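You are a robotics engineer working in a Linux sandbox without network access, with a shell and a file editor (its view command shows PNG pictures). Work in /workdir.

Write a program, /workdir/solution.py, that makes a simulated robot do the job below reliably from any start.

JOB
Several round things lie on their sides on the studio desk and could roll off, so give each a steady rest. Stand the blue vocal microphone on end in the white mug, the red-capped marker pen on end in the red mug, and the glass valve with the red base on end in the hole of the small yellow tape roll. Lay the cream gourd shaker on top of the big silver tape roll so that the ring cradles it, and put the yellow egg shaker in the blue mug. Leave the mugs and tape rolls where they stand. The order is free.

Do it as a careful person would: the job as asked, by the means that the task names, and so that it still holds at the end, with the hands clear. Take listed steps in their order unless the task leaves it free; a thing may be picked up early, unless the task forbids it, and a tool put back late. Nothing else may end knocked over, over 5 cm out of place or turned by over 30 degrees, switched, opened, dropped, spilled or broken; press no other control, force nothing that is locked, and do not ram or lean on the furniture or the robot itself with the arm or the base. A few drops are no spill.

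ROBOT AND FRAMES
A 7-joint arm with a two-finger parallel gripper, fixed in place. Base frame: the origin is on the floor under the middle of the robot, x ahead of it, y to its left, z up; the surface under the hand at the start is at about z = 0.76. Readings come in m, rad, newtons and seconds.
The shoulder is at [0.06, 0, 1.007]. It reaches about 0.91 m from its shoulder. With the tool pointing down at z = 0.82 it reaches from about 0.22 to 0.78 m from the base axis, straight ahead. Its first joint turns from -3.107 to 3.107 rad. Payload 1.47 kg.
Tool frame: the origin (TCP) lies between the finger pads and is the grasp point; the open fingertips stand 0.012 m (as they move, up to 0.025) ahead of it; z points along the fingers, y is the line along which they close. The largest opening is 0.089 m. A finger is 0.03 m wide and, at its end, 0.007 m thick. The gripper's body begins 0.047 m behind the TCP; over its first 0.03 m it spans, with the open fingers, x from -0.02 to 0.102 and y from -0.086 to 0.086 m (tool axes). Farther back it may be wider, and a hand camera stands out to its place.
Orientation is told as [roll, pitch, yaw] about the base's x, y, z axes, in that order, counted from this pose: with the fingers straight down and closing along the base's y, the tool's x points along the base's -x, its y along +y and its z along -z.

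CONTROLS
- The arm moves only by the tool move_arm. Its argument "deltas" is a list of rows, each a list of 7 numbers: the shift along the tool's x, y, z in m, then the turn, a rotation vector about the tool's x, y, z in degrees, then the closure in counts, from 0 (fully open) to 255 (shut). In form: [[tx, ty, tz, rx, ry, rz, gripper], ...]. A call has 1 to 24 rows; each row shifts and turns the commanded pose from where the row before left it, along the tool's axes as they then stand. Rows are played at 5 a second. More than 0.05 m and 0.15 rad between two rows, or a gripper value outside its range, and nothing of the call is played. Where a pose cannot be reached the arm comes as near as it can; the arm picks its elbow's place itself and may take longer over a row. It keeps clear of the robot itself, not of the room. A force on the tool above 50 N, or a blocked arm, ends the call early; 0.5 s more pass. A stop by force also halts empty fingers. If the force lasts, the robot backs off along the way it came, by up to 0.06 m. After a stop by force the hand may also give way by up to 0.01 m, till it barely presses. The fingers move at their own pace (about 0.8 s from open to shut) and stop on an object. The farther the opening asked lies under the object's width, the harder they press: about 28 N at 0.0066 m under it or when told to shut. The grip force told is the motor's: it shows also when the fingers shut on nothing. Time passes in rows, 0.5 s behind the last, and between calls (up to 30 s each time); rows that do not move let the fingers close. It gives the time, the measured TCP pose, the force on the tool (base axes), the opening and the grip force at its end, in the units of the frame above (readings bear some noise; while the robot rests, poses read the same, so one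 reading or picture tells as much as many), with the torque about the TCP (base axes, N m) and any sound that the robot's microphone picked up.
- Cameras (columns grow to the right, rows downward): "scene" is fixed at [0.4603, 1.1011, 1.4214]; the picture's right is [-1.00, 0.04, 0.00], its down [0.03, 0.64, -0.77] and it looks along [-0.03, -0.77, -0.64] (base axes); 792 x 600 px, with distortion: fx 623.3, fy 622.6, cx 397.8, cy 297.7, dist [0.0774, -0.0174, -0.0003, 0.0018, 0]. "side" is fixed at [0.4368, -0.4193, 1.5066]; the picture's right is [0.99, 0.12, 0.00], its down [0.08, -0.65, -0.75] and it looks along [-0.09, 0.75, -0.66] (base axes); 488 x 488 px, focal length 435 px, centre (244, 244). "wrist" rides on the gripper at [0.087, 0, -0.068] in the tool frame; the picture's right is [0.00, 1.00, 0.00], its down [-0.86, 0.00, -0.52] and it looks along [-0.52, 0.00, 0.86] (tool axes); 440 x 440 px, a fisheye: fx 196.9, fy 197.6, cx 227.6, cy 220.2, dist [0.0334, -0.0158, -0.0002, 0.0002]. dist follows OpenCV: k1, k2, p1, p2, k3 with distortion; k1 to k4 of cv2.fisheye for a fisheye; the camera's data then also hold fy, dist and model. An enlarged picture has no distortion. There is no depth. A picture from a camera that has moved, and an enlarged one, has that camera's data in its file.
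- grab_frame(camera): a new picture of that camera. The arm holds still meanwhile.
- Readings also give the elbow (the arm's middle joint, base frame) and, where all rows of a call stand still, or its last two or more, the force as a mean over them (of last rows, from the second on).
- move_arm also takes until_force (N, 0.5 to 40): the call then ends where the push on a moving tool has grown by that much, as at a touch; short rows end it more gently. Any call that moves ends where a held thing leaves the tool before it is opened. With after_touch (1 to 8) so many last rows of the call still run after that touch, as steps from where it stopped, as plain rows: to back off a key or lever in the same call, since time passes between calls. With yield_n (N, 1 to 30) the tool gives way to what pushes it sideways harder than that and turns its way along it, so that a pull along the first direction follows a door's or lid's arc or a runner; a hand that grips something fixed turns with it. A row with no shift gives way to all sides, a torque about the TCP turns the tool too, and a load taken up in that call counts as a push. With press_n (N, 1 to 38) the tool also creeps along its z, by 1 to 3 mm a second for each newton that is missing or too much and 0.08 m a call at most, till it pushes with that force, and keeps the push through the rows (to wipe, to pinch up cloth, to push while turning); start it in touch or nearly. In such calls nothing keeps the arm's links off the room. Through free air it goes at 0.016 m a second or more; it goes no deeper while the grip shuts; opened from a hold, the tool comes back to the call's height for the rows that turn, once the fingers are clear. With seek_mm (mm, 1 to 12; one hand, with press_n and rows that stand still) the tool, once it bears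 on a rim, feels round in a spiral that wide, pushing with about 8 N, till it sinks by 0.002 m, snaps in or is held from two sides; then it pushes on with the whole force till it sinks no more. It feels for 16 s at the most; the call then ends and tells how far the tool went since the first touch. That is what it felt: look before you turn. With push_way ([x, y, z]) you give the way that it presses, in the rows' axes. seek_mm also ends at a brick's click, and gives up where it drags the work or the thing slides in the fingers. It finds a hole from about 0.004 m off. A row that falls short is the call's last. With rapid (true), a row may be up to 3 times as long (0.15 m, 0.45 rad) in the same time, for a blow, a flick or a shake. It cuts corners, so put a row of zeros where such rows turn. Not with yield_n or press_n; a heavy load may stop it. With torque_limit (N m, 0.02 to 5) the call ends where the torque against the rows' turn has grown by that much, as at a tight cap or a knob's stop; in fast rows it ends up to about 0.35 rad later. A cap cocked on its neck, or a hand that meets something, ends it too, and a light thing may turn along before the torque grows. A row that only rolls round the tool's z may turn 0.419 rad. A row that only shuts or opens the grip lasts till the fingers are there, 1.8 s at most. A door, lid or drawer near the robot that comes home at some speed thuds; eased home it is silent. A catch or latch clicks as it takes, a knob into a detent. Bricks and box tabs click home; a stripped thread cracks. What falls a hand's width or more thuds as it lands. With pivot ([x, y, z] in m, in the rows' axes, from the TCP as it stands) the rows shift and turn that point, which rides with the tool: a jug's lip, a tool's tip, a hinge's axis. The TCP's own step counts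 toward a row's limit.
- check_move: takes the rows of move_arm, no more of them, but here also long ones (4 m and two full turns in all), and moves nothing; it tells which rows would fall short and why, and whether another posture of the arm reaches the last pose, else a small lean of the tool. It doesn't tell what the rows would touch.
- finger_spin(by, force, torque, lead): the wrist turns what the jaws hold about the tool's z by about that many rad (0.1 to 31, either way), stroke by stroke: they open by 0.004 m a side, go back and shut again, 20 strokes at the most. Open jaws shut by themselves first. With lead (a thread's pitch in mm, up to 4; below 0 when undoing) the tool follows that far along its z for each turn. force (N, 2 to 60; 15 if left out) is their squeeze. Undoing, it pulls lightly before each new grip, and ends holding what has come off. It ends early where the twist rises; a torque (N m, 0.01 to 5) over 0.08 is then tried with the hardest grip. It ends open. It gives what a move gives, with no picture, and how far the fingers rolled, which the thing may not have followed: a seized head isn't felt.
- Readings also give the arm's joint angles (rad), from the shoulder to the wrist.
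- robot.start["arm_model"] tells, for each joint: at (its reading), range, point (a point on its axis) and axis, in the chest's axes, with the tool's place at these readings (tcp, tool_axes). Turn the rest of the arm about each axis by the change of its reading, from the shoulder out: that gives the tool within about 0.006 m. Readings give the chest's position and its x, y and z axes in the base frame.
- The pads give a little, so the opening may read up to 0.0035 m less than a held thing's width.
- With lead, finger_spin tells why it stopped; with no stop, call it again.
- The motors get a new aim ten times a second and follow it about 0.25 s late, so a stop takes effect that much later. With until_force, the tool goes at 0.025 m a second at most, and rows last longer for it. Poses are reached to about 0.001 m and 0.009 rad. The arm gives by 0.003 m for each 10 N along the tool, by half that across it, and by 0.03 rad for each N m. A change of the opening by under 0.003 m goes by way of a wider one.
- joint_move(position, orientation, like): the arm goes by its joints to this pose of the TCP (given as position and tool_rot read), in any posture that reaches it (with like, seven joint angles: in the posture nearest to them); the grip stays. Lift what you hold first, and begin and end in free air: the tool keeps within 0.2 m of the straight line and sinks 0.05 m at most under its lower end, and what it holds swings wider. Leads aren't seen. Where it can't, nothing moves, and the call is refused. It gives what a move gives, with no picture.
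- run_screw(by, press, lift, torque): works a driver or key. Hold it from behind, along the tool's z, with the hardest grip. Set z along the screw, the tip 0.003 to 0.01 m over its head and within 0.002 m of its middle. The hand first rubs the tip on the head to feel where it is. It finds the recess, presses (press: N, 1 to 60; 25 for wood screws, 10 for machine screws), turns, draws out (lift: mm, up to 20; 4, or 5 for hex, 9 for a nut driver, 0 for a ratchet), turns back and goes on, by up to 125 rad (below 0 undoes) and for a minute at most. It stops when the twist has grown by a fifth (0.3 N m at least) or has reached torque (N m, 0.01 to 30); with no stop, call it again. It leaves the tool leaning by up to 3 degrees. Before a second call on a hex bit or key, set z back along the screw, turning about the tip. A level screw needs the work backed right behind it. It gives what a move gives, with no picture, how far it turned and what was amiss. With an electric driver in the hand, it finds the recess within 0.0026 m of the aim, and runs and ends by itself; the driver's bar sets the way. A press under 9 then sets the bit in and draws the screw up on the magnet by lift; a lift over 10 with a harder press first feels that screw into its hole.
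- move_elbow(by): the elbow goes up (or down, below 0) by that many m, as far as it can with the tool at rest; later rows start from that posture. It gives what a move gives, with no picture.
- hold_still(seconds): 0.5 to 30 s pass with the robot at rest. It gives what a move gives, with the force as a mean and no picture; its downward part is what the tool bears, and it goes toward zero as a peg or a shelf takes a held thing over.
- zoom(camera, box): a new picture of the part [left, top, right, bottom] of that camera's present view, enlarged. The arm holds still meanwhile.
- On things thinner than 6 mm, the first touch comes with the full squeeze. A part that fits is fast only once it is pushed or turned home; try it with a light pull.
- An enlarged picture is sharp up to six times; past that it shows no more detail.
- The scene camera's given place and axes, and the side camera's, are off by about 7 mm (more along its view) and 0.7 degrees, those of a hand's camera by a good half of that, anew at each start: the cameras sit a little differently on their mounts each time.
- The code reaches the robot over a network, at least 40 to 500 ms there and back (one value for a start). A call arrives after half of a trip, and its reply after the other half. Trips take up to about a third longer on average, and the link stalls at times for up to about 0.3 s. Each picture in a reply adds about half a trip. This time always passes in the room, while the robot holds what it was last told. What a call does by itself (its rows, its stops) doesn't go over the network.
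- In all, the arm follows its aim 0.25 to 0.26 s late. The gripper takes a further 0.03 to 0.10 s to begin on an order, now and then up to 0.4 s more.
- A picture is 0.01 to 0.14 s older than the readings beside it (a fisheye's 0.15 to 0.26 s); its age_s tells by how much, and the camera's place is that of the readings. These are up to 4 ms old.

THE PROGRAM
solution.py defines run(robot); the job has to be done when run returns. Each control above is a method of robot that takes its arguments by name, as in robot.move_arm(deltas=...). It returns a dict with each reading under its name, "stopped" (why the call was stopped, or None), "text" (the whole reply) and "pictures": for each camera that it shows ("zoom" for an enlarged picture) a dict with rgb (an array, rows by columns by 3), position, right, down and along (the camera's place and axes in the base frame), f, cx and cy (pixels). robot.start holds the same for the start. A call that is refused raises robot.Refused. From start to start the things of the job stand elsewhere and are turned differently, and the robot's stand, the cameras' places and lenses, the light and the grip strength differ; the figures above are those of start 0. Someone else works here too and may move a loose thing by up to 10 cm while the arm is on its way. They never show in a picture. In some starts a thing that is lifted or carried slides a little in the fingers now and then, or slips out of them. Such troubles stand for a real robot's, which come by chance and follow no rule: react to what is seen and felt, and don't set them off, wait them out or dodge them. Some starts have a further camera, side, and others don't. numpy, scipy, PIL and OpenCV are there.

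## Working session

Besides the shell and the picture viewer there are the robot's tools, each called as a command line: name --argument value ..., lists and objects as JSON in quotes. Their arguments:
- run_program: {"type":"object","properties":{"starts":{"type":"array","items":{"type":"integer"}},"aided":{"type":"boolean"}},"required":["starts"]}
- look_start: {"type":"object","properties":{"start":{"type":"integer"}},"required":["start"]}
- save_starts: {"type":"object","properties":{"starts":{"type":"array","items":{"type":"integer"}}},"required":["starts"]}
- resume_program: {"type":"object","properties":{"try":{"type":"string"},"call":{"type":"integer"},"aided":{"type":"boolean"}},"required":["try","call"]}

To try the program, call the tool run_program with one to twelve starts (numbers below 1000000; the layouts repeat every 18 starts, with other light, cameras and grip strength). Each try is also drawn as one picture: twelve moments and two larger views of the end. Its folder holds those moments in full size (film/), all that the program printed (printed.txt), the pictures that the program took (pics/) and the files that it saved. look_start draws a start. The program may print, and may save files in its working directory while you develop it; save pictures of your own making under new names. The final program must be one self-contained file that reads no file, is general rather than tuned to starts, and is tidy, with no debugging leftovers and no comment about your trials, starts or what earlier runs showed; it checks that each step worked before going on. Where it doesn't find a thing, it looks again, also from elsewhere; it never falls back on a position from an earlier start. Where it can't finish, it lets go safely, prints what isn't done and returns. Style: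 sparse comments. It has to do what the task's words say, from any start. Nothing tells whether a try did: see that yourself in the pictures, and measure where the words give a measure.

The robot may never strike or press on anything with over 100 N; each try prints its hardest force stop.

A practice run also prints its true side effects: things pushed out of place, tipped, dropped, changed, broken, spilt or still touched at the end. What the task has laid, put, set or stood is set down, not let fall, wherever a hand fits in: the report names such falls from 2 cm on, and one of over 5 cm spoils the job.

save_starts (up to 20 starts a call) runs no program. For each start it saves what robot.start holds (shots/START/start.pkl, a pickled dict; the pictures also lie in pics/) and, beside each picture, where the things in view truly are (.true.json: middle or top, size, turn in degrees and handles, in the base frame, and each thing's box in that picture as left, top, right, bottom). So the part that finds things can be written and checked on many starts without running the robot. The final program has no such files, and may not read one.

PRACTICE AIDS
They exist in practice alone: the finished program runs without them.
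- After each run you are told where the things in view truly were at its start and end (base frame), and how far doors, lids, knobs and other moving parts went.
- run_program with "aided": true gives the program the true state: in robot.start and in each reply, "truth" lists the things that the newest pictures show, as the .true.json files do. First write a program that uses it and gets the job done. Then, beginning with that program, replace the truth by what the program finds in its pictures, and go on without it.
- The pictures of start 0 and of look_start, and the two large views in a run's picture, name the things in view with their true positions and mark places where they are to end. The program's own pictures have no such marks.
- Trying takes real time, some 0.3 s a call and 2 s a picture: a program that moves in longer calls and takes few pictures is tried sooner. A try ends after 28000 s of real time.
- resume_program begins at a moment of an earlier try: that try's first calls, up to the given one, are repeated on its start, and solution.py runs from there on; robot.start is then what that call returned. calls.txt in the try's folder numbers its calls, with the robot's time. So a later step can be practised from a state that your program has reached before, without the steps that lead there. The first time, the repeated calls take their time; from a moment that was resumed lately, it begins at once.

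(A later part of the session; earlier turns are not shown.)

```bash
cd /workdir; cat src/i_job.py
```

```text
# ---------------------------------------------------------------- keeping track of the things

RINGS = [name for name, shape in SHAPES.items() if shape.hollow]
SURE, STILL = 0.42, 0.22   # the least match for a thing in a new place, and for one where it is expected
MOUNT_ERROR = np.array([0.004, 0.004, 0.009, 0.007, 0.007, 0.007])
LOOSE = (np.eye(3), np.array([0.01, 0.01, 0.004, 0.15, 0.15, 0.3]))
IN_FINGERS = np.array([0.01, 0.001, 0.01, 0.01, 0.2, 0.01])


def expect(stopped):
    if stopped:
        raise Trouble(stopped)


def laid_flat(thing):
    centre, axis = thing.shape.lying(thing.centre[:2], np.arctan2(thing.axis[1], thing.axis[0]))
    return Thing(thing.name, centre, axis, thing.score)


def resting_poses(name, target):
    """Centres and axes that a thing may have come to rest with in its target."""
    shape = SHAPES[name]
    if name == "valve":
        lean, yaw = combinations(np.radians([0, 15, 28]), np.radians(np.arange(0, 360, 20)))
        axes = unit(UP + np.tan(lean)[:, None] * heading(yaw))
        return target.centre + 0.012 * UP + 0.036 * axes, axes
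    if not TASKS[name].stands:
        x, y, yaw = combinations([-0.012, 0, 0.012], [-0.012, 0, 0.012], np.radians(np.arange(0, 360, 20)))
        height = 0.029 if name == "egg" else 0.082
        return target.centre + np.column_stack([x, y, np.full(len(x), height)]), heading(yaw)
    play = target.shape.bore - shape.radius_at(0.0)
    slide, lean, yaw = combinations(np.linspace(0, play, 4), [0, 1], np.radians(np.arange(0, 360, 15)))
    axes = unit((lean * (play + slide))[:, None] * heading(yaw) + 0.095 * UP)
    centres = target.centre + 0.008 * UP - slide[:, None] * heading(yaw) - shape.foot * axes
    return (np.vstack([centres, centres]), np.vstack([axes, -axes])) if name == "pen" else (centres, axes)


def propped_poses(name, middle):
    """Centres and axes of a thing near this point that lies on a tape roll, or has only one end on the desk."""
    shape, steps = SHAPES[name], np.linspace(-0.05, 0.05, 11)
    postures = [(0, SHAPES[roll].top) for roll in RINGS if "roll" in roll]
    for tilt in np.radians([12, 25, 40, 60, 80]):
        postures += [(sign * tilt, shape.top * np.sin(tilt)) for sign in (1, -1)]
    x, y, yaw, k = combinations(steps, steps, np.radians(np.arange(0, 360, 15)), range(len(postures)))
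    tilt, lift = np.array(postures)[k].T
    axes = unit(heading(yaw) + np.tan(tilt)[:, None] * UP)
    return level(middle) + np.column_stack([x, y, DESK + shape.rest * np.cos(tilt) + lift]), axes


def is_at_rest(thing, target):
    task, offset = TASKS[thing.name], thing.centre - target.centre
    if thing.name == "valve":
        return norm(level(offset)) < 0.007 and offset[2] < task.floor + 0.005 and thing.axis[2] > 0.98
    if thing.name == "gourd":
        return norm(level(offset)) < 0.022 and abs(offset[2] - task.floor) < 0.012
    return norm(level(offset)) < target.shape.bore + 0.005 and offset[2] < task.floor + 0.012


class Scout:
    """Moves the empty or laden hand about, and finds out where things are."""

    def __init__(self, robot):
        self.arm, self.room = Arm(robot), Room()
        self.eyes, self.planner = Eyes(self.arm, self.room), Planner(self.arm.chain, self.room)
        self.held, self.done, self.lost = None, set(), set(SHAPES)
        scene = self.eyes.latest["scene"]
        aim = scene.told + scene.told_axes[2] * (DESK - scene.told[2]) / scene.told_axes[2, 2]
        self.bearing = np.arctan2(aim[1], aim[0] - SHOULDER[0])

    def travel(self, goal):
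        """Goes to a posture if there is a clear way to it."""
        route = self.planner.route(self.arm.q, goal, self.arm.width, self.held)
        for posture in route or []:
            before, stopped = self.arm.q, self.arm.jump(posture)
            if stopped and "left the tool" not in stopped:
                self.planner.avoid([self.arm.q, posture])
                self.arm.jump(before)
            expect(stopped)
        return route is not None

    def overview(self, swings, radius=0.47):
        """Wrist pictures from high above the desk."""
        swings = np.array(swings, float)
        p = SHOULDER + radius * heading(self.bearing + 0.4 * swings) + 1.18 * UP
        q, ok = self.arm.chain.inverse(p, tool_axes(0 * p - UP, heading(self.bearing + 1.7 * swings)))
        postures = q[ok] if self.arm.q[6] * q[0, 6] > 0 else q[ok][::-1]
        return [self.eyes.frame("wrist") for posture in postures if self.travel(posture)] or [self.eyes.frame("wrist")]

    def inspect(self, point, distance, name=None):
        """Yields wrist pictures of a point, each from another side."""
        cost, q, R = self.planner.lookouts(point, distance, self.arm.width, name)
        for _ in range(min(len(q), 4)):
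            k = np.argmin(cost + travel(self.arm.q, q))
            cost = cost + 3 * ramp(angle_between(R[:, :, 0], R[k, :, 0]), 2.2, 0)
            if self.travel(q[k]):
                yield self.eyes.frame("wrist")

    def note(self, thing):
        self.room.things[thing.name] = thing
        self.lost.discard(thing.name)

    def in_hand(self, name):
        return self.held is not None and self.held.name == name

    def candidates(self, name, pictures, middle, span):
        """The best place on the desk for a thing, apart from the others; there may be none."""
        radius = SHAPES[name].radius
        others = [other for other in self.room.things.values()
                  if other.name not in self.done | self.lost | {name} and not self.in_hand(other.name)]

        def free(centres):
            gaps = [norm(level(centres - other.centre)) - other.shape.radius if other.shape.hollow
                    else thing_distance(level(centres) + other.centre[2] * UP, other) for other in others]
            if self.room.inland is not None:
                gaps.append(self.room.look_up(self.room.inland, centres) + 0.5 * radius - 0.001)
            return np.min(gaps + [np.ones(len(centres))], 0) > 0.5 * radius

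        return search(name, pictures, middle, span, free)[:1]

    def find(self, name, pictures, middle=None, span=0.13):
        """Looks for a thing where it was and around, and notes where it is if the pictures show it well enough."""
        known, found = self.room.things.get(name), []
        if known is not None:
            flat = abs(known.centre[2] - DESK - known.shape.rest) < 0.002
            found = [fit(known, pictures, 0.004, ON_DESK if flat else LOOSE)]
        if not found or found[0].score < 0.55:
            for other in self.candidates(name, pictures, known.centre if middle is None else middle, span):
                if not found or other.score > found[0].score + 0.05:
                    found.insert(0, other)
        for thing in found:
            moved = name in self.lost or norm(thing.centre - known.centre) > 0.015
            if thing.score > (SURE if moved else STILL):
                self.note(thing)
                if "mug" in name and moved:
                    self.room.handles[name] = find_handle(thing, pictures)
                return True
        return False

    def refresh(self, pictures):
        """Notices things that someone has moved."""
        for name, thing in list(self.room.things.items()):
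            if name in self.done | self.lost or self.in_hand(name):
                continue
            seen = sum(colour_score(name, thing.centre[None], thing.axis[None], picture)[2][0] for picture in pictures)
            if seen > 0.5 and match(thing, pictures) < 0.28:
                self.find(name, pictures)

    def tune_cameras(self, views):
        """Corrects all camera mounts by the rings in these wrist pictures and in the fixed cameras' latest."""
        rings = [self.room.things[name] for name in RINGS if name not in self.lost]
        sightings = [(view, fit(ring, [view], 0.006)) for view in views for ring in rings]
        for camera in self.eyes.fixed:
            picture = self.eyes.latest[camera]
            sightings += [(picture, seen) for ring in rings
                          for seen in search(ring.name, [picture], ring.centre, 0.05)[:1]]
        sightings = [(picture, ring) for picture, ring in sightings if ring.score > 0.33]
        if sightings:
            spreads = [(error, MOUNT_ERROR * (0.55 if camera == "wrist" else 1))
                       for camera, error in self.eyes.errors.items()]
            self.room.things.update(calibrate(sightings, spreads))

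    def survey(self):
        expect(self.arm.line(level(self.arm.p) + max(self.arm.p[2], 1.18) * UP))
        views = self.overview([-1, 0, 1])
        for name in RINGS:
            self.find(name, views, SHOULDER, 1.05)
        self.tune_cameras(views)
        pictures = views + [self.eyes.latest[camera] for camera in self.eyes.fixed]
        for name in [name for name, ring in self.room.things.items() if match(ring, pictures) < 0.55]:
            del self.room.things[name]
            self.room.handles.pop(name, None)
            self.lost.add(name)
        self.room.map_clutter(wood_map(pictures))
        for name in SHAPES:
            if name in self.lost:
                self.find(name, pictures, SHOULDER, 1.05)
        wood = wood_map(pictures)
        self.room.lamp = find_lamp(wood)
        self.room.map_clutter(wood)
        if "yellow roll" not in self.lost:
            near = list(islice(self.inspect(self.room.things["yellow roll"].centre, 0.22, "yellow roll"), 2))
            self.tune_cameras(views + near)
            pictures += near
        for name in self.room.handles:
            self.room.handles[name] = find_handle(self.room.things[name], pictures)
        for name in [name for name in SHAPES if name in self.lost]:
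            if self.seek_out(name):
                self.room.map_clutter(wood)

    def examine(self, name, point):
        """Looks for a thing around a point from close by; it may have come to rest on or in something."""
        pictures = list(islice(self.inspect(point, 0.25, name), 2)) + self.eyes.close_ups(self.eyes.fixed, point, 0.14)
        if not pictures:
            return False
        flat = self.room.things[name].score if self.find(name, pictures, point) else 0
        if name in TASKS and flat < 0.65:
            for thing in best_poses(name, *propped_poses(name, point), pictures, LOOSE, 6)[:1]:
                if thing.score > max(flat + 0.06, SURE):
                    self.note(thing)
        return name not in self.lost

    def seek_out(self, name):
        """Looks all over the desk for a thing, from one place after another."""
        self.lost.add(name)
        hints = [replace(self.room.things[name], score=0.3)] if name in self.room.things else []
        for swings, radius in (([0], 0.47), ([-0.7, 0.7], 0.38), ([-1.6, 1.6], 0.45)):
            pictures = self.overview(swings, radius) + [self.eyes.frame(camera) for camera in self.eyes.fixed]
            self.refresh(pictures)
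            hints += self.candidates(name, pictures, SHOULDER, 1.05)
            if name in TASKS and TASKS[name].target not in self.lost:
                poses = resting_poses(name, self.room.things[TASKS[name].target])
                hints += best_poses(name, *poses, pictures, LOOSE, 3)[:1]
            hints.sort(key=lambda hint: -hint.score)
            if any(self.examine(name, hint.centre) for hint in hints[:2]):
                return True
            hints = hints[2:]
        return False

    def gauge(self, pictures, margin=0.15):
        """Measures how the held thing sits in the fingers, and tells whether it has slid or turned there.

        A pose far from the known one must match the pictures better by `margin`.
        """
        held, p, R = self.held, self.arm.p, self.arm.R
        pad = np.array([0, 0, fingertip(self.arm.width) - 0.012])
        along, across, twist = combinations(np.linspace(-0.03, 0.03, 13), [-0.007, 0, 0.007],
                                            np.radians(np.arange(-48, 49, 8)))
        turns = turn(twist[:, None] * [0, 1, 0])
        offsets = held.centre - pad + np.outer(along, held.axis) + np.outer(across, np.cross([0, 1, 0], held.axis))
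        centres = p + (pad + np.einsum("nij,nj->ni", turns, offsets)) @ R.T
        best = fit(held.in_room(p, R), pictures, 0.004, (R, IN_FINGERS))
        for other in best_poses(held.name, centres, turns @ held.axis @ R.T, pictures, (R, IN_FINGERS), 3)[:1]:
            if other.score > max(best.score + margin, 0.3):
                best = replace(other, side=best.side)
        if best.score > STILL:
            self.held = best.in_tool(p, R)
            self.note(best)
        return norm(self.held.centre - held.centre) > 0.007 or angle_between(self.held.axis, held.axis) > 0.12

    def spot_in_target(self, name, pictures, least):
        """Looks for a thing in its target; notes where it is, and whether it rests there as it should."""
        target = self.room.things[TASKS[name].target]
        for thing in best_poses(name, *resting_poses(name, target), pictures, LOOSE, 4)[:1]:
            if is_at_rest(thing, target) and thing.score > least:
                self.done.add(name)
            if thing.score > (least if is_at_rest(thing, target) else SURE):
                self.note(thing)
                return True
        return False

    def confirm(self, name, pictures):
        """Whether the thing rests where it should; looks from further sides until that is clear."""
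        target = self.room.things[TASKS[name].target]
        spot = target.centre + {"egg": 0.05, "pen": 0.12, "microphone": 0.14}.get(name, TASKS[name].floor) * UP
        self.done.discard(name)
        self.lost.add(name)
        pictures = pictures + self.eyes.close_ups(self.eyes.fixed, spot, 0.11)
        self.spot_in_target(name, pictures, 0.5 if name == "valve" else 0.3)   # a leaning valve looks much the same
        for view in islice(self.inspect(spot, 0.24, name), 0 if name in self.done else 2):
            self.spot_in_target(name, [view] + self.eyes.close_ups(self.eyes.errors, spot, 0.11), 0.26)
            if name in self.done:
                break
        return name in self.done


# ---------------------------------------------------------------- the job

class Job(Scout):
    def __init__(self, robot):
        super().__init__(robot)
        self.grip = 0.0   # the opening at which the held thing was last measured

    def approach(self, name, regrasp):
        """Goes to just before the best grasp; gives it, and whether it allows to put the thing in its place."""
        for _, grasp, final in self.planner.plans(self.room.things[name], regrasp, np.inf)[:6]:
            self.arm.fingers(grasp.width)
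            if self.travel(grasp.q):
                return grasp, final
        raise Trouble(f"no way to take the {name}")

    def locate(self, name):
        if name in self.lost and not self.seek_out(name):
            raise Trouble(f"the {name} is not to be seen")

    def line_up(self, name, regrasp):
        """Approaches a thing until a last look shows it where the grasp expects it."""
        for _ in range(4):
            planned = self.room.things[name]
            grasp, final = self.approach(name, regrasp)
            pictures = [self.eyes.frame("wrist"), self.eyes.frame("scene")]
            if not (self.find(name, pictures)
                    or self.find(name, self.eyes.close_ups(self.eyes.errors, planned.centre, 0.14))):
                self.lost.add(name)
                raise Trouble(f"the {name} is gone from its place")
            self.refresh(pictures)
            thing = self.room.things[name]
            swivel = np.arcsin(np.cross(planned.axis, thing.axis)[2]) * np.sign(planned.axis @ thing.axis)
            turned = angle_between(planned.axis, thing.axis) if TASKS[name].stands else abs(swivel)
            if norm(thing.centre - planned.centre) < 0.008 and turned < (0.4 if name == "egg" else 0.12):
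                change = turn(swivel * UP)
                p, outer, away = (thing.centre + change @ (point - planned.centre)
                                  for point in (grasp.p, grasp.outer, grasp.away))
                return replace(grasp, p=p, R=change @ grasp.R, outer=outer, away=away), final
        raise Trouble(f"the {name} does not stay put")

    def pick_up(self, name, regrasp):
        """Takes a thing; tells whether this grasp allows to put it in its place."""
        arm = self.arm
        grasp, final = self.line_up(name, regrasp)
        thing = self.room.things[name]
        expect(arm.settle(grasp.outer, grasp.R))
        arm.line(grasp.p, grasp.R, step=0.005, until_force=8)
        arrived = norm(arm.p - grasp.p) < 0.004
        if arrived:
            arm.fingers(0)
        if not (arrived and -0.007 < arm.width - 2 * thing.shape.radius_at(0.0) < 0.012):
            arm.fingers(grasp.width)
            arm.line(grasp.outer, grasp.R)
            self.lost.add(name)
            raise Trouble(f"the fingers missed the {name}" if arrived else f"the way to the {name} is blocked")
        held = thing.in_tool(arm.p, arm.R)
        self.held = replace(held, centre=held.centre * [1, 0, 1], axis=unit(held.axis * [1, 0, 1]))
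        self.grip = arm.width
        expect(arm.line(grasp.away, grasp.R, step=0.01))
        self.check_grip(near_desk=True)
        return final

    def holds(self):
        return self.held is not None and self.arm.width > 0.5 * self.held.shape.radius

    def check_grip(self, near_desk=False):
        """Fingers that have closed further have the thing only by their tips. It is then set down if that is near."""
        arm, held = self.arm, self.held
        if not self.holds():
            raise Trouble(f"the {held.name} slipped out")
        if arm.width > self.grip - {"gourd": 0.0065, "pen": 0.004}.get(held.name, 0.0022):
            return
        out = unit(UP - held.axis[2] * held.axis)
        reach = ([0, 0, fingertip(arm.width)] - held.centre) @ out + PAD_HALF * abs(out[0])
        beyond = np.sqrt(max(held.shape.radius_at(0.0) ** 2 - (arm.width / 2 - 0.001) ** 2, 0))
        self.held, self.grip = replace(held, centre=held.centre + (reach + beyond) * out), arm.width
        if near_desk or arm.force[2] > 3:
            self.set_down_here()
            raise Trouble(f"the {held.name} slid out to the fingertips")

    def carry(self, destinations):
        """Takes the held thing to just above the best of the destinations that it can get to."""
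        arm = self.arm

        def here(end):
            return norm(end.outer - arm.p) < 0.03 and np.abs(end.R - arm.R).max() < 0.2

        self.check_grip()
        ends = sorted(destinations(self.held, arm.width),
                      key=lambda end: end.cost + 2 * travel(arm.q, end.q) - here(end))
        for end in ends[:2] + ends[2:30:4]:
            if here(end) or self.travel(end.q):
                self.check_grip()
                expect(arm.settle(end.outer, end.R))
                self.note(self.held.in_room(arm.p, arm.R))
                return end
        raise Trouble(f"no way to put the {self.held.name} down")

    def lower(self, end):
        """Lets the held thing down till it touches; tells how far short of its planned place that was."""
        arm, way = self.arm, unit(end.p - end.outer)
        if not arm.line(end.p - 0.013 * way, end.R, step=0.005, until_force=4):
            arm.line(end.p + 0.04 * way, end.R, step=0.0012, until_force=2.5)
        if not self.holds():
            raise Trouble(f"the {self.held.name} slipped out")
        short = (end.p - arm.p) @ way
        self.note(self.held.in_room(arm.p, arm.R))
        return short

    def seat_valve(self, end, short):
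        """Feels for the hole if the valve's base may be on the roll's rim; tells how far short it is then."""
        if not 0.0045 <= short < 0.015:
            return short
        self.arm.feel_in(-UP)
        sunk = short - (self.arm.p - end.p) @ UP
        return 0.0 if sunk > 0.004 else short - sunk

    def let_go(self, end):
        arm = self.arm
        self.note(self.held.in_room(arm.p, arm.R))
        self.held = None
        arm.fingers(arm.width + 0.005)
        if end.width > arm.width + 0.003:
            arm.fingers(end.width)
        arm.line(arm.p + end.away - end.p, step=0.01)

    def take_aim(self, margin):
        """Holds the thing over its target, as a last look at both shows them."""
        arm, name, things = self.arm, self.held.name, self.room.things
        target = TASKS[name].target
        end = self.carry(self.planner.placings)
        for _ in range(3):
            spot = (things[name].centre + things[target].centre + 0.05 * UP) / 2
            pictures = [self.eyes.frame("wrist")] + self.eyes.close_ups(
                self.eyes.fixed, spot, 0.18 if name == "microphone" else 0.13)
            if self.gauge(pictures, margin) and name == "valve":   # its hole leaves no room for doubt
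                raise Trouble("the valve has slid in the fingers")
            if not self.find(target, pictures):
                self.find(target, [self.eyes.frame(camera) for camera in self.eyes.errors])
            looked_from, end = arm.p, self.carry(self.planner.placings)
            if norm(arm.p - looked_from) < 0.02:
                break
        return end

    def put_in_place(self):
        name, things = self.held.name, self.room.things
        target = TASKS[name].target
        for margin in (0.15, 0.05, 0.05):
            end = self.take_aim(margin)
            aim, short = things[target].centre, self.lower(end)
            if name == "valve":
                short = self.seat_valve(end, short)
            self.refresh([self.eyes.frame("wrist"), self.eyes.frame("scene")])
            early = {"valve": 0.0045, "gourd": 0.013}.get(name, 0.018)
            if -0.036 < short < early and norm(things[target].centre - aim) < 0.015 and self.holds():
                self.let_go(end)
                return
            expect(self.arm.line(end.outer, end.R, step=0.01))
        self.lost.add(target)
        raise Trouble(f"the {name} does not go into the {target}")

    def lay_down(self):
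        name = self.held.name
        self.carry(self.planner.layings)
        self.gauge([self.eyes.frame("wrist")] + self.eyes.close_ups(self.eyes.fixed, self.arm.p, 0.15))
        end = self.carry(self.planner.layings)
        self.lower(end)
        self.let_go(end)
        self.note(laid_flat(self.room.things[name]))
        if not self.find(name, [self.eyes.frame("wrist"), self.eyes.frame("scene")]):
            self.lost.add(name)

    def set_down_here(self):
        """Lowers the hand till what it may still hold touches something, opens it and draws it back."""
        arm = self.arm
        if self.holds() and arm.force[2] < 3:
            arm.line(level(arm.p) + DESK * UP, step=0.003, until_force=3)
        self.note(laid_flat(self.held.in_room(arm.p, arm.R)))
        self.lost.add(self.held.name)
        arm.fingers(min(arm.width + 0.03, 2 * self.held.shape.radius + 0.015))
        self.held = None
        arm.line(arm.p + 0.03 * UP - 0.03 * arm.R[:, 2], step=0.005, until_force=10)

    def recover(self):
        """After trouble: sets down what the hand still holds, and takes the hand out of the way."""
        arm = self.arm
        arm.rest(1.0)
        with suppress(Trouble, ValueError):
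            if self.holds():
                self.check_grip()
                if norm(arm.force) > 5:
                    arm.line(arm.p + 0.015 * unit(arm.force), step=0.003, until_force=10)
                self.lay_down()
        if self.held is not None:
            self.set_down_here()
        with suppress(Trouble, ValueError):
            self.overview([0])

    def stow(self, name, may_wait):
        target = TASKS[name].target
        self.locate(target)
        self.locate(name)
        if is_at_rest(self.room.things[name], self.room.things[target]):
            self.done.add(name)
            return
        if may_wait and not self.planner.plans(self.room.things[name], True, HEMMED_IN_COST):
            return   # until its neighbours are out of the way
        if not self.pick_up(name, regrasp=True):
            self.lay_down()
            self.locate(name)
            self.pick_up(name, regrasp=False)
        self.put_in_place()
        if not self.confirm(name, [self.eyes.frame("wrist")]):
            raise Trouble(f"the {name} is not seen at rest")

    def attempt(self, step, *arguments):
        try:
            step(*arguments)
        except (Trouble, ValueError) as trouble:
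            print(f"Trouble: {trouble}")
            self.recover()
            return False
        return True

    def review(self):
        """Checks once more, with the hand clear, that all that was done still holds."""
        pictures = self.overview([0]) + [self.eyes.frame(camera) for camera in self.eyes.fixed]
        self.refresh(pictures)
        for name in sorted(self.done):
            if match(self.room.things[name], pictures) < 0.35 or name == "valve":
                self.confirm(name, pictures)
        self.overview([0])

    def work(self):
        if not any(self.attempt(self.survey) for _ in range(3)):
            return
        for lap in range(4):
            for name, task in TASKS.items():
                for _ in range(2):
                    if name in self.done or self.attempt(self.stow, name, lap == 0 and task.stands):
                        break
            self.attempt(self.review)
            if self.done == set(TASKS):
                return


def run(robot):
    job = Job(robot)
    job.work()
    left = [f"the {name} is not at rest with the {task.target}" for name, task in TASKS.items() if name not in job.done]
    print("Not done: " + "; ".join(left) if left else "All five things are at rest.")
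```

```bash
cd /workdir; cat src/a_head.py src/b_shapes.py src/d_room.py
```

```text
"""Gives the round things on the studio desk a steady rest in the mugs and tape rolls."""
import warnings
from contextlib import suppress
from dataclasses import dataclass, replace
from itertools import islice

import cv2
import numpy as np
from scipy.sparse.csgraph import dijkstra
from scipy.spatial.transform import Rotation

DESK = 0.76
UP = np.array([0.0, 0.0, 1.0])
SHOULDER = np.array([0.06, 0.0, 0.0])
TOOL_DOWN = np.diag([-1.0, 1.0, -1.0])


class Trouble(Exception):
    """A step did not go as planned."""


def norm(v):
    return np.linalg.norm(v, axis=-1)


def unit(v):
    v = np.asarray(v, float)
    return v / np.maximum(norm(v), 1e-12)[..., None]


def dot(a, b):
    return np.sum(a * b, axis=-1)


def level(v):
    return np.asarray(v, float) * [1, 1, 0]


def heading(angle):
    return np.stack([np.cos(angle), np.sin(angle), np.zeros_like(angle)], -1)


def turn(vector):
    return Rotation.from_rotvec(vector).as_matrix()


def angle_between(a, b):
    return np.arccos(np.clip(dot(a, b), -1, 1))


def ramp(x, zero, one):
    return np.clip((x - zero) / (one - zero), 0, 1)


def tool_axes(z, x):
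    z = unit(z)
    x = unit(x - dot(x, z)[..., None] * z)
    return np.stack([x, np.cross(z, x), z], -1)


# ---------------------------------------------------------------- shapes

class Shape:
    """A body of revolution. Its outline lists (height, radius, colour up to the next point), in mm.

    `glass` is the radius of a clear envelope around it.
    """

    def __init__(self, outline, key, rest=0.0, droop=0.0, hollow=False, glass=0.0):
        self.s = np.array([p[0] for p in outline]) / 1000
        self.r = np.array([p[1] for p in outline]) / 1000
        self.colours = np.array([COLOURS.index(p[2]) for p in outline[:-1]])
        self.normals = unit(np.stack([np.diff(self.s), -np.diff(self.r)], -1))
        self.lengths = np.hypot(np.diff(self.s), np.diff(self.r))
        self.foot, self.top, self.radius = self.s.min(), self.s.max(), self.r.max()
        self.bore = self.r[-1] if hollow else 0.0
        self.key, self.rest, self.droop, self.hollow, self.glass = COLOURS.index(key), rest, droop, hollow, glass

    def opaque_at(self, s):
        last = np.argmax(self.s) + 1
        return np.interp(s, self.s[:last], self.r[:last], left=0, right=0)

    def radius_at(self, s):
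        return np.maximum(self.opaque_at(s), self.glass)

    def stations(self, spacing):
        """Points along the outline: their segment, height and radius."""
        counts = np.maximum(1, np.round(self.lengths / spacing)).astype(int)
        i = np.repeat(np.arange(len(counts)), counts)
        t = np.concatenate([(np.arange(n) + 0.5) / n for n in counts])
        return i, self.s[i] + t * np.diff(self.s)[i], self.r[i] + t * np.diff(self.r)[i]

    def lying(self, xy, yaw):
        centre = np.concatenate([xy, np.full(np.shape(yaw) + (1,), DESK + self.rest)], -1)
        if self.hollow:
            return centre, np.broadcast_to(UP, centre.shape)
        return centre, unit(heading(yaw) + self.droop * UP)


COLOURS = ("any", "red", "blue", "navy", "yellow", "cream", "white", "pale", "grey", "dark", "card", "wood")
WOOD = COLOURS.index("wood")


def mug(glaze, rim, key):
    return Shape([(2, 38.5, glaze), (94, 39, rim), (94.1, 35.7, "grey"), (70, 35.5, None)], key, hollow=True)


SHAPES = {
    "red mug": mug("red", "any", "red"),
    "blue mug": mug("navy", "any", "navy"),
    "silver roll": Shape([(0, 57.5, "any"), (48, 57.5, "white"), (48, 40.8, "card"), (48, 38, "card"),
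                          (25, 38, None)], "white", hollow=True),
    "yellow roll": Shape([(0, 31, "yellow"), (19, 31, "yellow"), (19, 20.3, "any"), (19, 17.25, "card"),
                          (9, 17.25, None)], "yellow", hollow=True),
    "white mug": mug("pale", "white", "grey"),
    "microphone": Shape([(-105, 0, "blue"), (-105, 13.5, "blue"), (-102, 15.8, "blue"), (42, 16, "dark"),
                         (43, 17.5, "dark"), (58, 20, "grey"), (74, 24, "grey"), (88, 22, "grey"),
                         (101, 13.5, "grey"), (105.5, 0, None)], "blue", rest=0.0206, droop=0.044),
    "gourd": Shape([(-68, 0, "any"), (-68, 19, "cream"), (-46, 30.5, "cream"), (-20, 34.3, "cream"),
                    (20, 34.3, "cream"), (46, 30.5, "cream"), (68, 19, "any"), (68, 0, None)], "cream", rest=0.035),
    "egg": Shape([(-28, 0, "yellow"), (-27.5, 11.5, "yellow"), (-18, 20, "yellow"), (-4, 22, "yellow"),
                  (16, 17, "yellow"), (26.5, 8, "yellow"), (28, 0, None)], "yellow", rest=0.0215),
    "pen": Shape([(-67.5, 0, "red"), (-67.5, 8.2, "red"), (-59, 8.4, "white"), (20.5, 8.4, "red"),
                  (22, 8.9, "red"), (64, 8.8, "red"), (67.5, 7, "red"), (67.5, 0, None)], "red", rest=0.009),
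    "valve": Shape([(-35.5, 0, "any"), (-35.5, 15.4, "red"), (-13.5, 15.4, "any"), (-13.4, 8, "any"),
                    (27, 8, "dark"), (27.1, 11.5, "dark"), (36, 13, "dark"), (44, 9.5, "dark"), (49, 0, None)],
                   "red", rest=0.0155, glass=0.0153),
}


@dataclass
class Thing:
    name: str
    centre: np.ndarray
    axis: np.ndarray
    score: float = 0.0
    side: tuple = (0.0, 0.0, 1.0)   # the side that was on top as it lay

    @property
    def shape(self):
        return SHAPES[self.name]

    def point(self, s):
        return self.centre + np.multiply.outer(s, self.axis)

    def in_tool(self, p, R):
        return replace(self, centre=(self.centre - p) @ R, axis=self.axis @ R, side=self.side @ R)

    def in_room(self, p, R):
        return replace(self, centre=p + R @ self.centre, axis=R @ self.axis, side=R @ self.side)


# ---------------------------------------------------------------- the desk and what stands on it

# The gooseneck lamp and the end of the desk that it is clamped to, measured from the foot of its neck.
LAMP_FOOT = np.array([[0.042, -0.018], [0.042, 0.02], [-0.03, 0.02], [-0.03, -0.018]])
DESK_END = np.array([[0.74, 0.112], [0.042, 0.112], [-0.024, -0.019], [-0.075, -0.144], [-0.2, -0.52],
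                     [0.74, -0.52]])
LAMP_NECK = np.array([[0.03, 0, 0.015], [0, 0, 0.02], [0.011, -0.003, 0.16], [0.034, -0.01, 0.23],
                      [0.075, -0.022, 0.305], [0.115, -0.033, 0.335], [0.15, -0.043, 0.32], [0.151, -0.043, 0.29]])
LAMP_SPOT = np.array([0.2, -0.06, 0.0])
CELL = 0.005
MAP_LOW, MAP_HIGH = np.array([-0.4, -1.0]), np.array([1.3, 1.2])
CLUTTER_HEIGHT = 0.055


def wood_map(pictures):
    """The desk's plane from above: 1 where the pictures show wood, -1 where not, 0 where they don't tell."""
    xy = grid(MAP_LOW, MAP_HIGH, CELL)
    points = np.concatenate([xy, np.full(xy.shape[:2] + (1,), DESK)], -1)
    total, count = np.zeros(xy.shape[:2]), np.zeros(xy.shape[:2])
    for picture in pictures:
        uv = picture.project(points)
        seen = picture.shows(points, uv)
        brightest = cv2.remap(picture.rgb.min(-1), uv.astype(np.float32), None, cv2.INTER_LINEAR)
        weight = seen * ramp(brightest, 225, 190)
        total += weight * (2 * picture.colour(uv, WOOD) - 1)
        count += weight
    return (total / np.maximum(count, 0.5)).astype(np.float32)


def find_lamp(wood):
    """The place and the axes of the gooseneck lamp, or None."""
    def best_fit(stride, yaws):
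        cell, chart = stride * CELL, cv2.blur(wood, (stride, stride))[::stride, ::stride]
        half = int(0.9 / cell)
        offsets = cell * grid([-half] * 2, [half + 1] * 2, 1)
        fits = []
        for yaw in yaws:
            axes = turn(yaw * UP)[:2, :2]
            top, foot = (cv2.fillPoly(np.zeros(offsets.shape[:2], np.float32), [np.round(
                16 * (outline @ axes.T / cell + half))[:, ::-1].astype(np.int32)], 1, shift=4)
                for outline in (DESK_END, LAMP_FOOT))
            edge, beyond = (cv2.blur(top, (int(size / cell) | 1,) * 2) for size in (0.07, 0.4))
            pattern = (top - edge - 0.3 * beyond * (1 - top)) * (offsets @ axes[:, 1] > -0.35) * (1 - foot)
            pattern -= 0.8 * foot * top
            scores = cv2.filter2D(chart, -1, pattern / np.abs(pattern).sum(), borderType=cv2.BORDER_CONSTANT)
            place = MAP_LOW + cell * np.array(np.unravel_index(np.argmax(scores), scores.shape))
            fits.append((scores.max(), yaw, *place))
        return max(fits)

    _, yaw, _, _ = best_fit(3, np.radians(np.arange(0, 360, 3)))
    score, yaw, x, y = best_fit(1, yaw + np.radians(np.arange(-3, 3.1, 0.75)))
    return (np.array([x, y, DESK]), turn(yaw * UP)) if score > 0.35 else None


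def find_handle(mug, pictures):
    """The direction in which a mug's handle points: it shows as a narrow arc that differs from both its sides."""
    ways = heading(np.radians(np.arange(0, 360, 4)))[:, None]
    angles = np.radians(np.linspace(-55, 80, 10))[:, None]
    points = mug.centre + (0.045 + 0.026 * np.cos(angles)) * ways + (0.051 + 0.027 * np.sin(angles)) * UP
    tangents = np.gradient(points, axis=1)
    scores = np.zeros(len(ways))
    for picture in pictures:
        across = 0.01 * unit(np.cross(tangents, points - picture.position))
        uv = picture.project(points)
        middle, left, right = (cv2.remap(picture.rgb, picture.project(points + k * across).astype(np.float32), None,
                                         cv2.INTER_LINEAR) for k in (0, 1, -1))
        ridge = np.sqrt(np.maximum(dot(middle - left, middle - right), 0)) / (norm(middle + left + right) / 3 + 30)
        glaze = picture.colour(uv, mug.shape.key) + 1 - picture.colour(uv, WOOD)
        scores += np.mean((glaze * ramp(ridge, 0.03, 0.3) - 0.3) * picture.shows(points, uv), 1)
    return ways[np.argmax(scores + 0.5 * (np.roll(scores, 1) + np.roll(scores, -1))), 0]


def segment_distance(points, a, b):
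    t = np.clip(dot(points - a, b - a) / dot(b - a, b - a), 0, 1)
    return norm(points - a - t[..., None] * (b - a))


def box_distance(across, along):
    return np.hypot(np.maximum(across, 0), np.maximum(along, 0)) + np.minimum(np.maximum(across, along), 0)


def thing_distance(points, thing):
    shape = thing.shape
    s = dot(points - thing.centre, thing.axis)
    r = norm(points - thing.point(s))
    along = np.maximum(shape.foot - s, s - shape.top)
    if shape.hollow:
        return box_distance(np.maximum(shape.bore - r, r - shape.radius), along)
    return box_distance(r - shape.radius_at(np.clip(s, shape.foot + 0.001, shape.top - 0.001)), along)


class Room:
    """What is known of the desk top."""

    def __init__(self):
        self.things, self.handles = {}, {}
        self.lamp = self.clutter = self.inland = None

    def map_clutter(self, wood):
        """Notes the desk's extent, and whatever else than the job's things covers it."""
        def disc(size):
            return cv2.getStructuringElement(cv2.MORPH_ELLIPSE, (size, size))

        solid = cv2.morphologyEx((wood > 0.2).astype(np.uint8), cv2.MORPH_OPEN, disc(7))
        outlines, _ = cv2.findContours(solid, cv2.RETR_EXTERNAL, cv2.CHAIN_APPROX_SIMPLE)
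        top = cv2.fillPoly(np.zeros_like(solid), [cv2.convexHull(max(outlines, key=cv2.contourArea))], 1)
        covered = (wood < -0.4) & (cv2.erode(top, disc(5)) > 0)
        xy = grid(MAP_LOW, MAP_HIGH, CELL)
        for thing in self.things.values():
            shape = thing.shape
            points = np.concatenate([xy, np.full(xy.shape[:2] + (1,), thing.centre[2])], -1)
            covered &= (norm(points - thing.centre) > shape.radius + 0.012 if shape.hollow
                        else thing_distance(points, thing) > 0.008)
        covered = cv2.morphologyEx(covered.astype(np.uint8), cv2.MORPH_CLOSE, disc(3))
        covered = cv2.morphologyEx(covered, cv2.MORPH_OPEN, disc(7))
        self.clutter = CELL * (cv2.distanceTransform(1 - covered, cv2.DIST_L2, 5) - 0.5)
        self.inland = CELL * cv2.distanceTransform(top, cv2.DIST_L2, 5)

    @staticmethod
    def look_up(chart, points):
        i, j = np.moveaxis(np.clip(np.round((points[..., :2] - MAP_LOW) / CELL), 0,
                                   np.array(chart.shape) - 1).astype(int), -1, 0)
        return chart[i, j]

    def distance(self, points, skip=()):
        """From each point to the nearest obstacle, other than the desk top and the things named in `skip`."""
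        gaps = [box_distance(norm(level(points) - SHOULDER) - 0.09, points[..., 2] - 1.07)]
        for name, thing in self.things.items():
            if name in skip:
                continue
            gaps.append(thing_distance(points, thing))
            if name in self.handles:
                grip = thing.centre + 0.056 * self.handles[name]
                gaps.append(segment_distance(points, grip + 0.035 * UP, grip + 0.065 * UP) - 0.021)
        if self.clutter is not None:
            gaps.append(box_distance(self.look_up(self.clutter, points), points[..., 2] - DESK - CLUTTER_HEIGHT))
        if self.lamp is not None:
            local = (points - self.lamp[0]) @ self.lamp[1]
            gaps += [segment_distance(local, a, b) - 0.018 - 0.025 * b[2] for a, b in zip(LAMP_NECK, LAMP_NECK[1:])]
            cabinet = box_distance(local @ [0.98, -0.2, 0] + 0.04, local @ [0.2, 0.98, 0] - 0.125)
            gaps += [box_distance(cabinet, 0.29 - local[..., 2]),   # the loudspeaker behind the desk,
                     local @ [0.93, -0.37, 0] + 0.13,               # its stand,
                     box_distance(local[..., 0] - 0.05, local[..., 1] + 0.48)]   # and the screen
        return np.min(gaps, 0)

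    def hides(self, eye, points, name):
        """Which of the points lie behind other things than the named one."""
        hidden = np.zeros(len(points), bool)
        ray = points - eye
        for thing in self.things.values():
            shape = thing.shape
            if thing.name == name:
                continue
            if shape.hollow:
                start = level(eye - thing.centre)
                a, b = dot(level(ray), ray) + 1e-12, ray @ start
                root = b * b - a * (start @ start - shape.radius ** 2)
                for t in ((-b - np.sqrt(np.abs(root))) / a, (-b + np.sqrt(np.abs(root))) / a):
                    hidden |= (root > 0) & (t > 0) & (t < 1) & (eye[2] + t * ray[:, 2] < DESK + shape.top)
            else:
                radius = shape.radius_at(0.0)
                hidden |= rod_hides(thing.point(shape.foot + radius), thing.point(shape.top - radius), radius, eye, ray)
        return hidden


def rod_hides(a, b, radius, eye, ray):
    """Which of the rays from the eye pass through a rod with round ends."""
    across = (b - a) - (ray @ (b - a) / dot(ray, ray))[:, None] * ray
    nearest = a - eye + np.clip(across @ (eye - a) / (dot(across, across) + 1e-12), 0, 1)[:, None] * (b - a)
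    t = dot(nearest, ray) / dot(ray, ray)
    return (t > 0) & (t < 1) & (norm(nearest - t[:, None] * ray) < radius)
```

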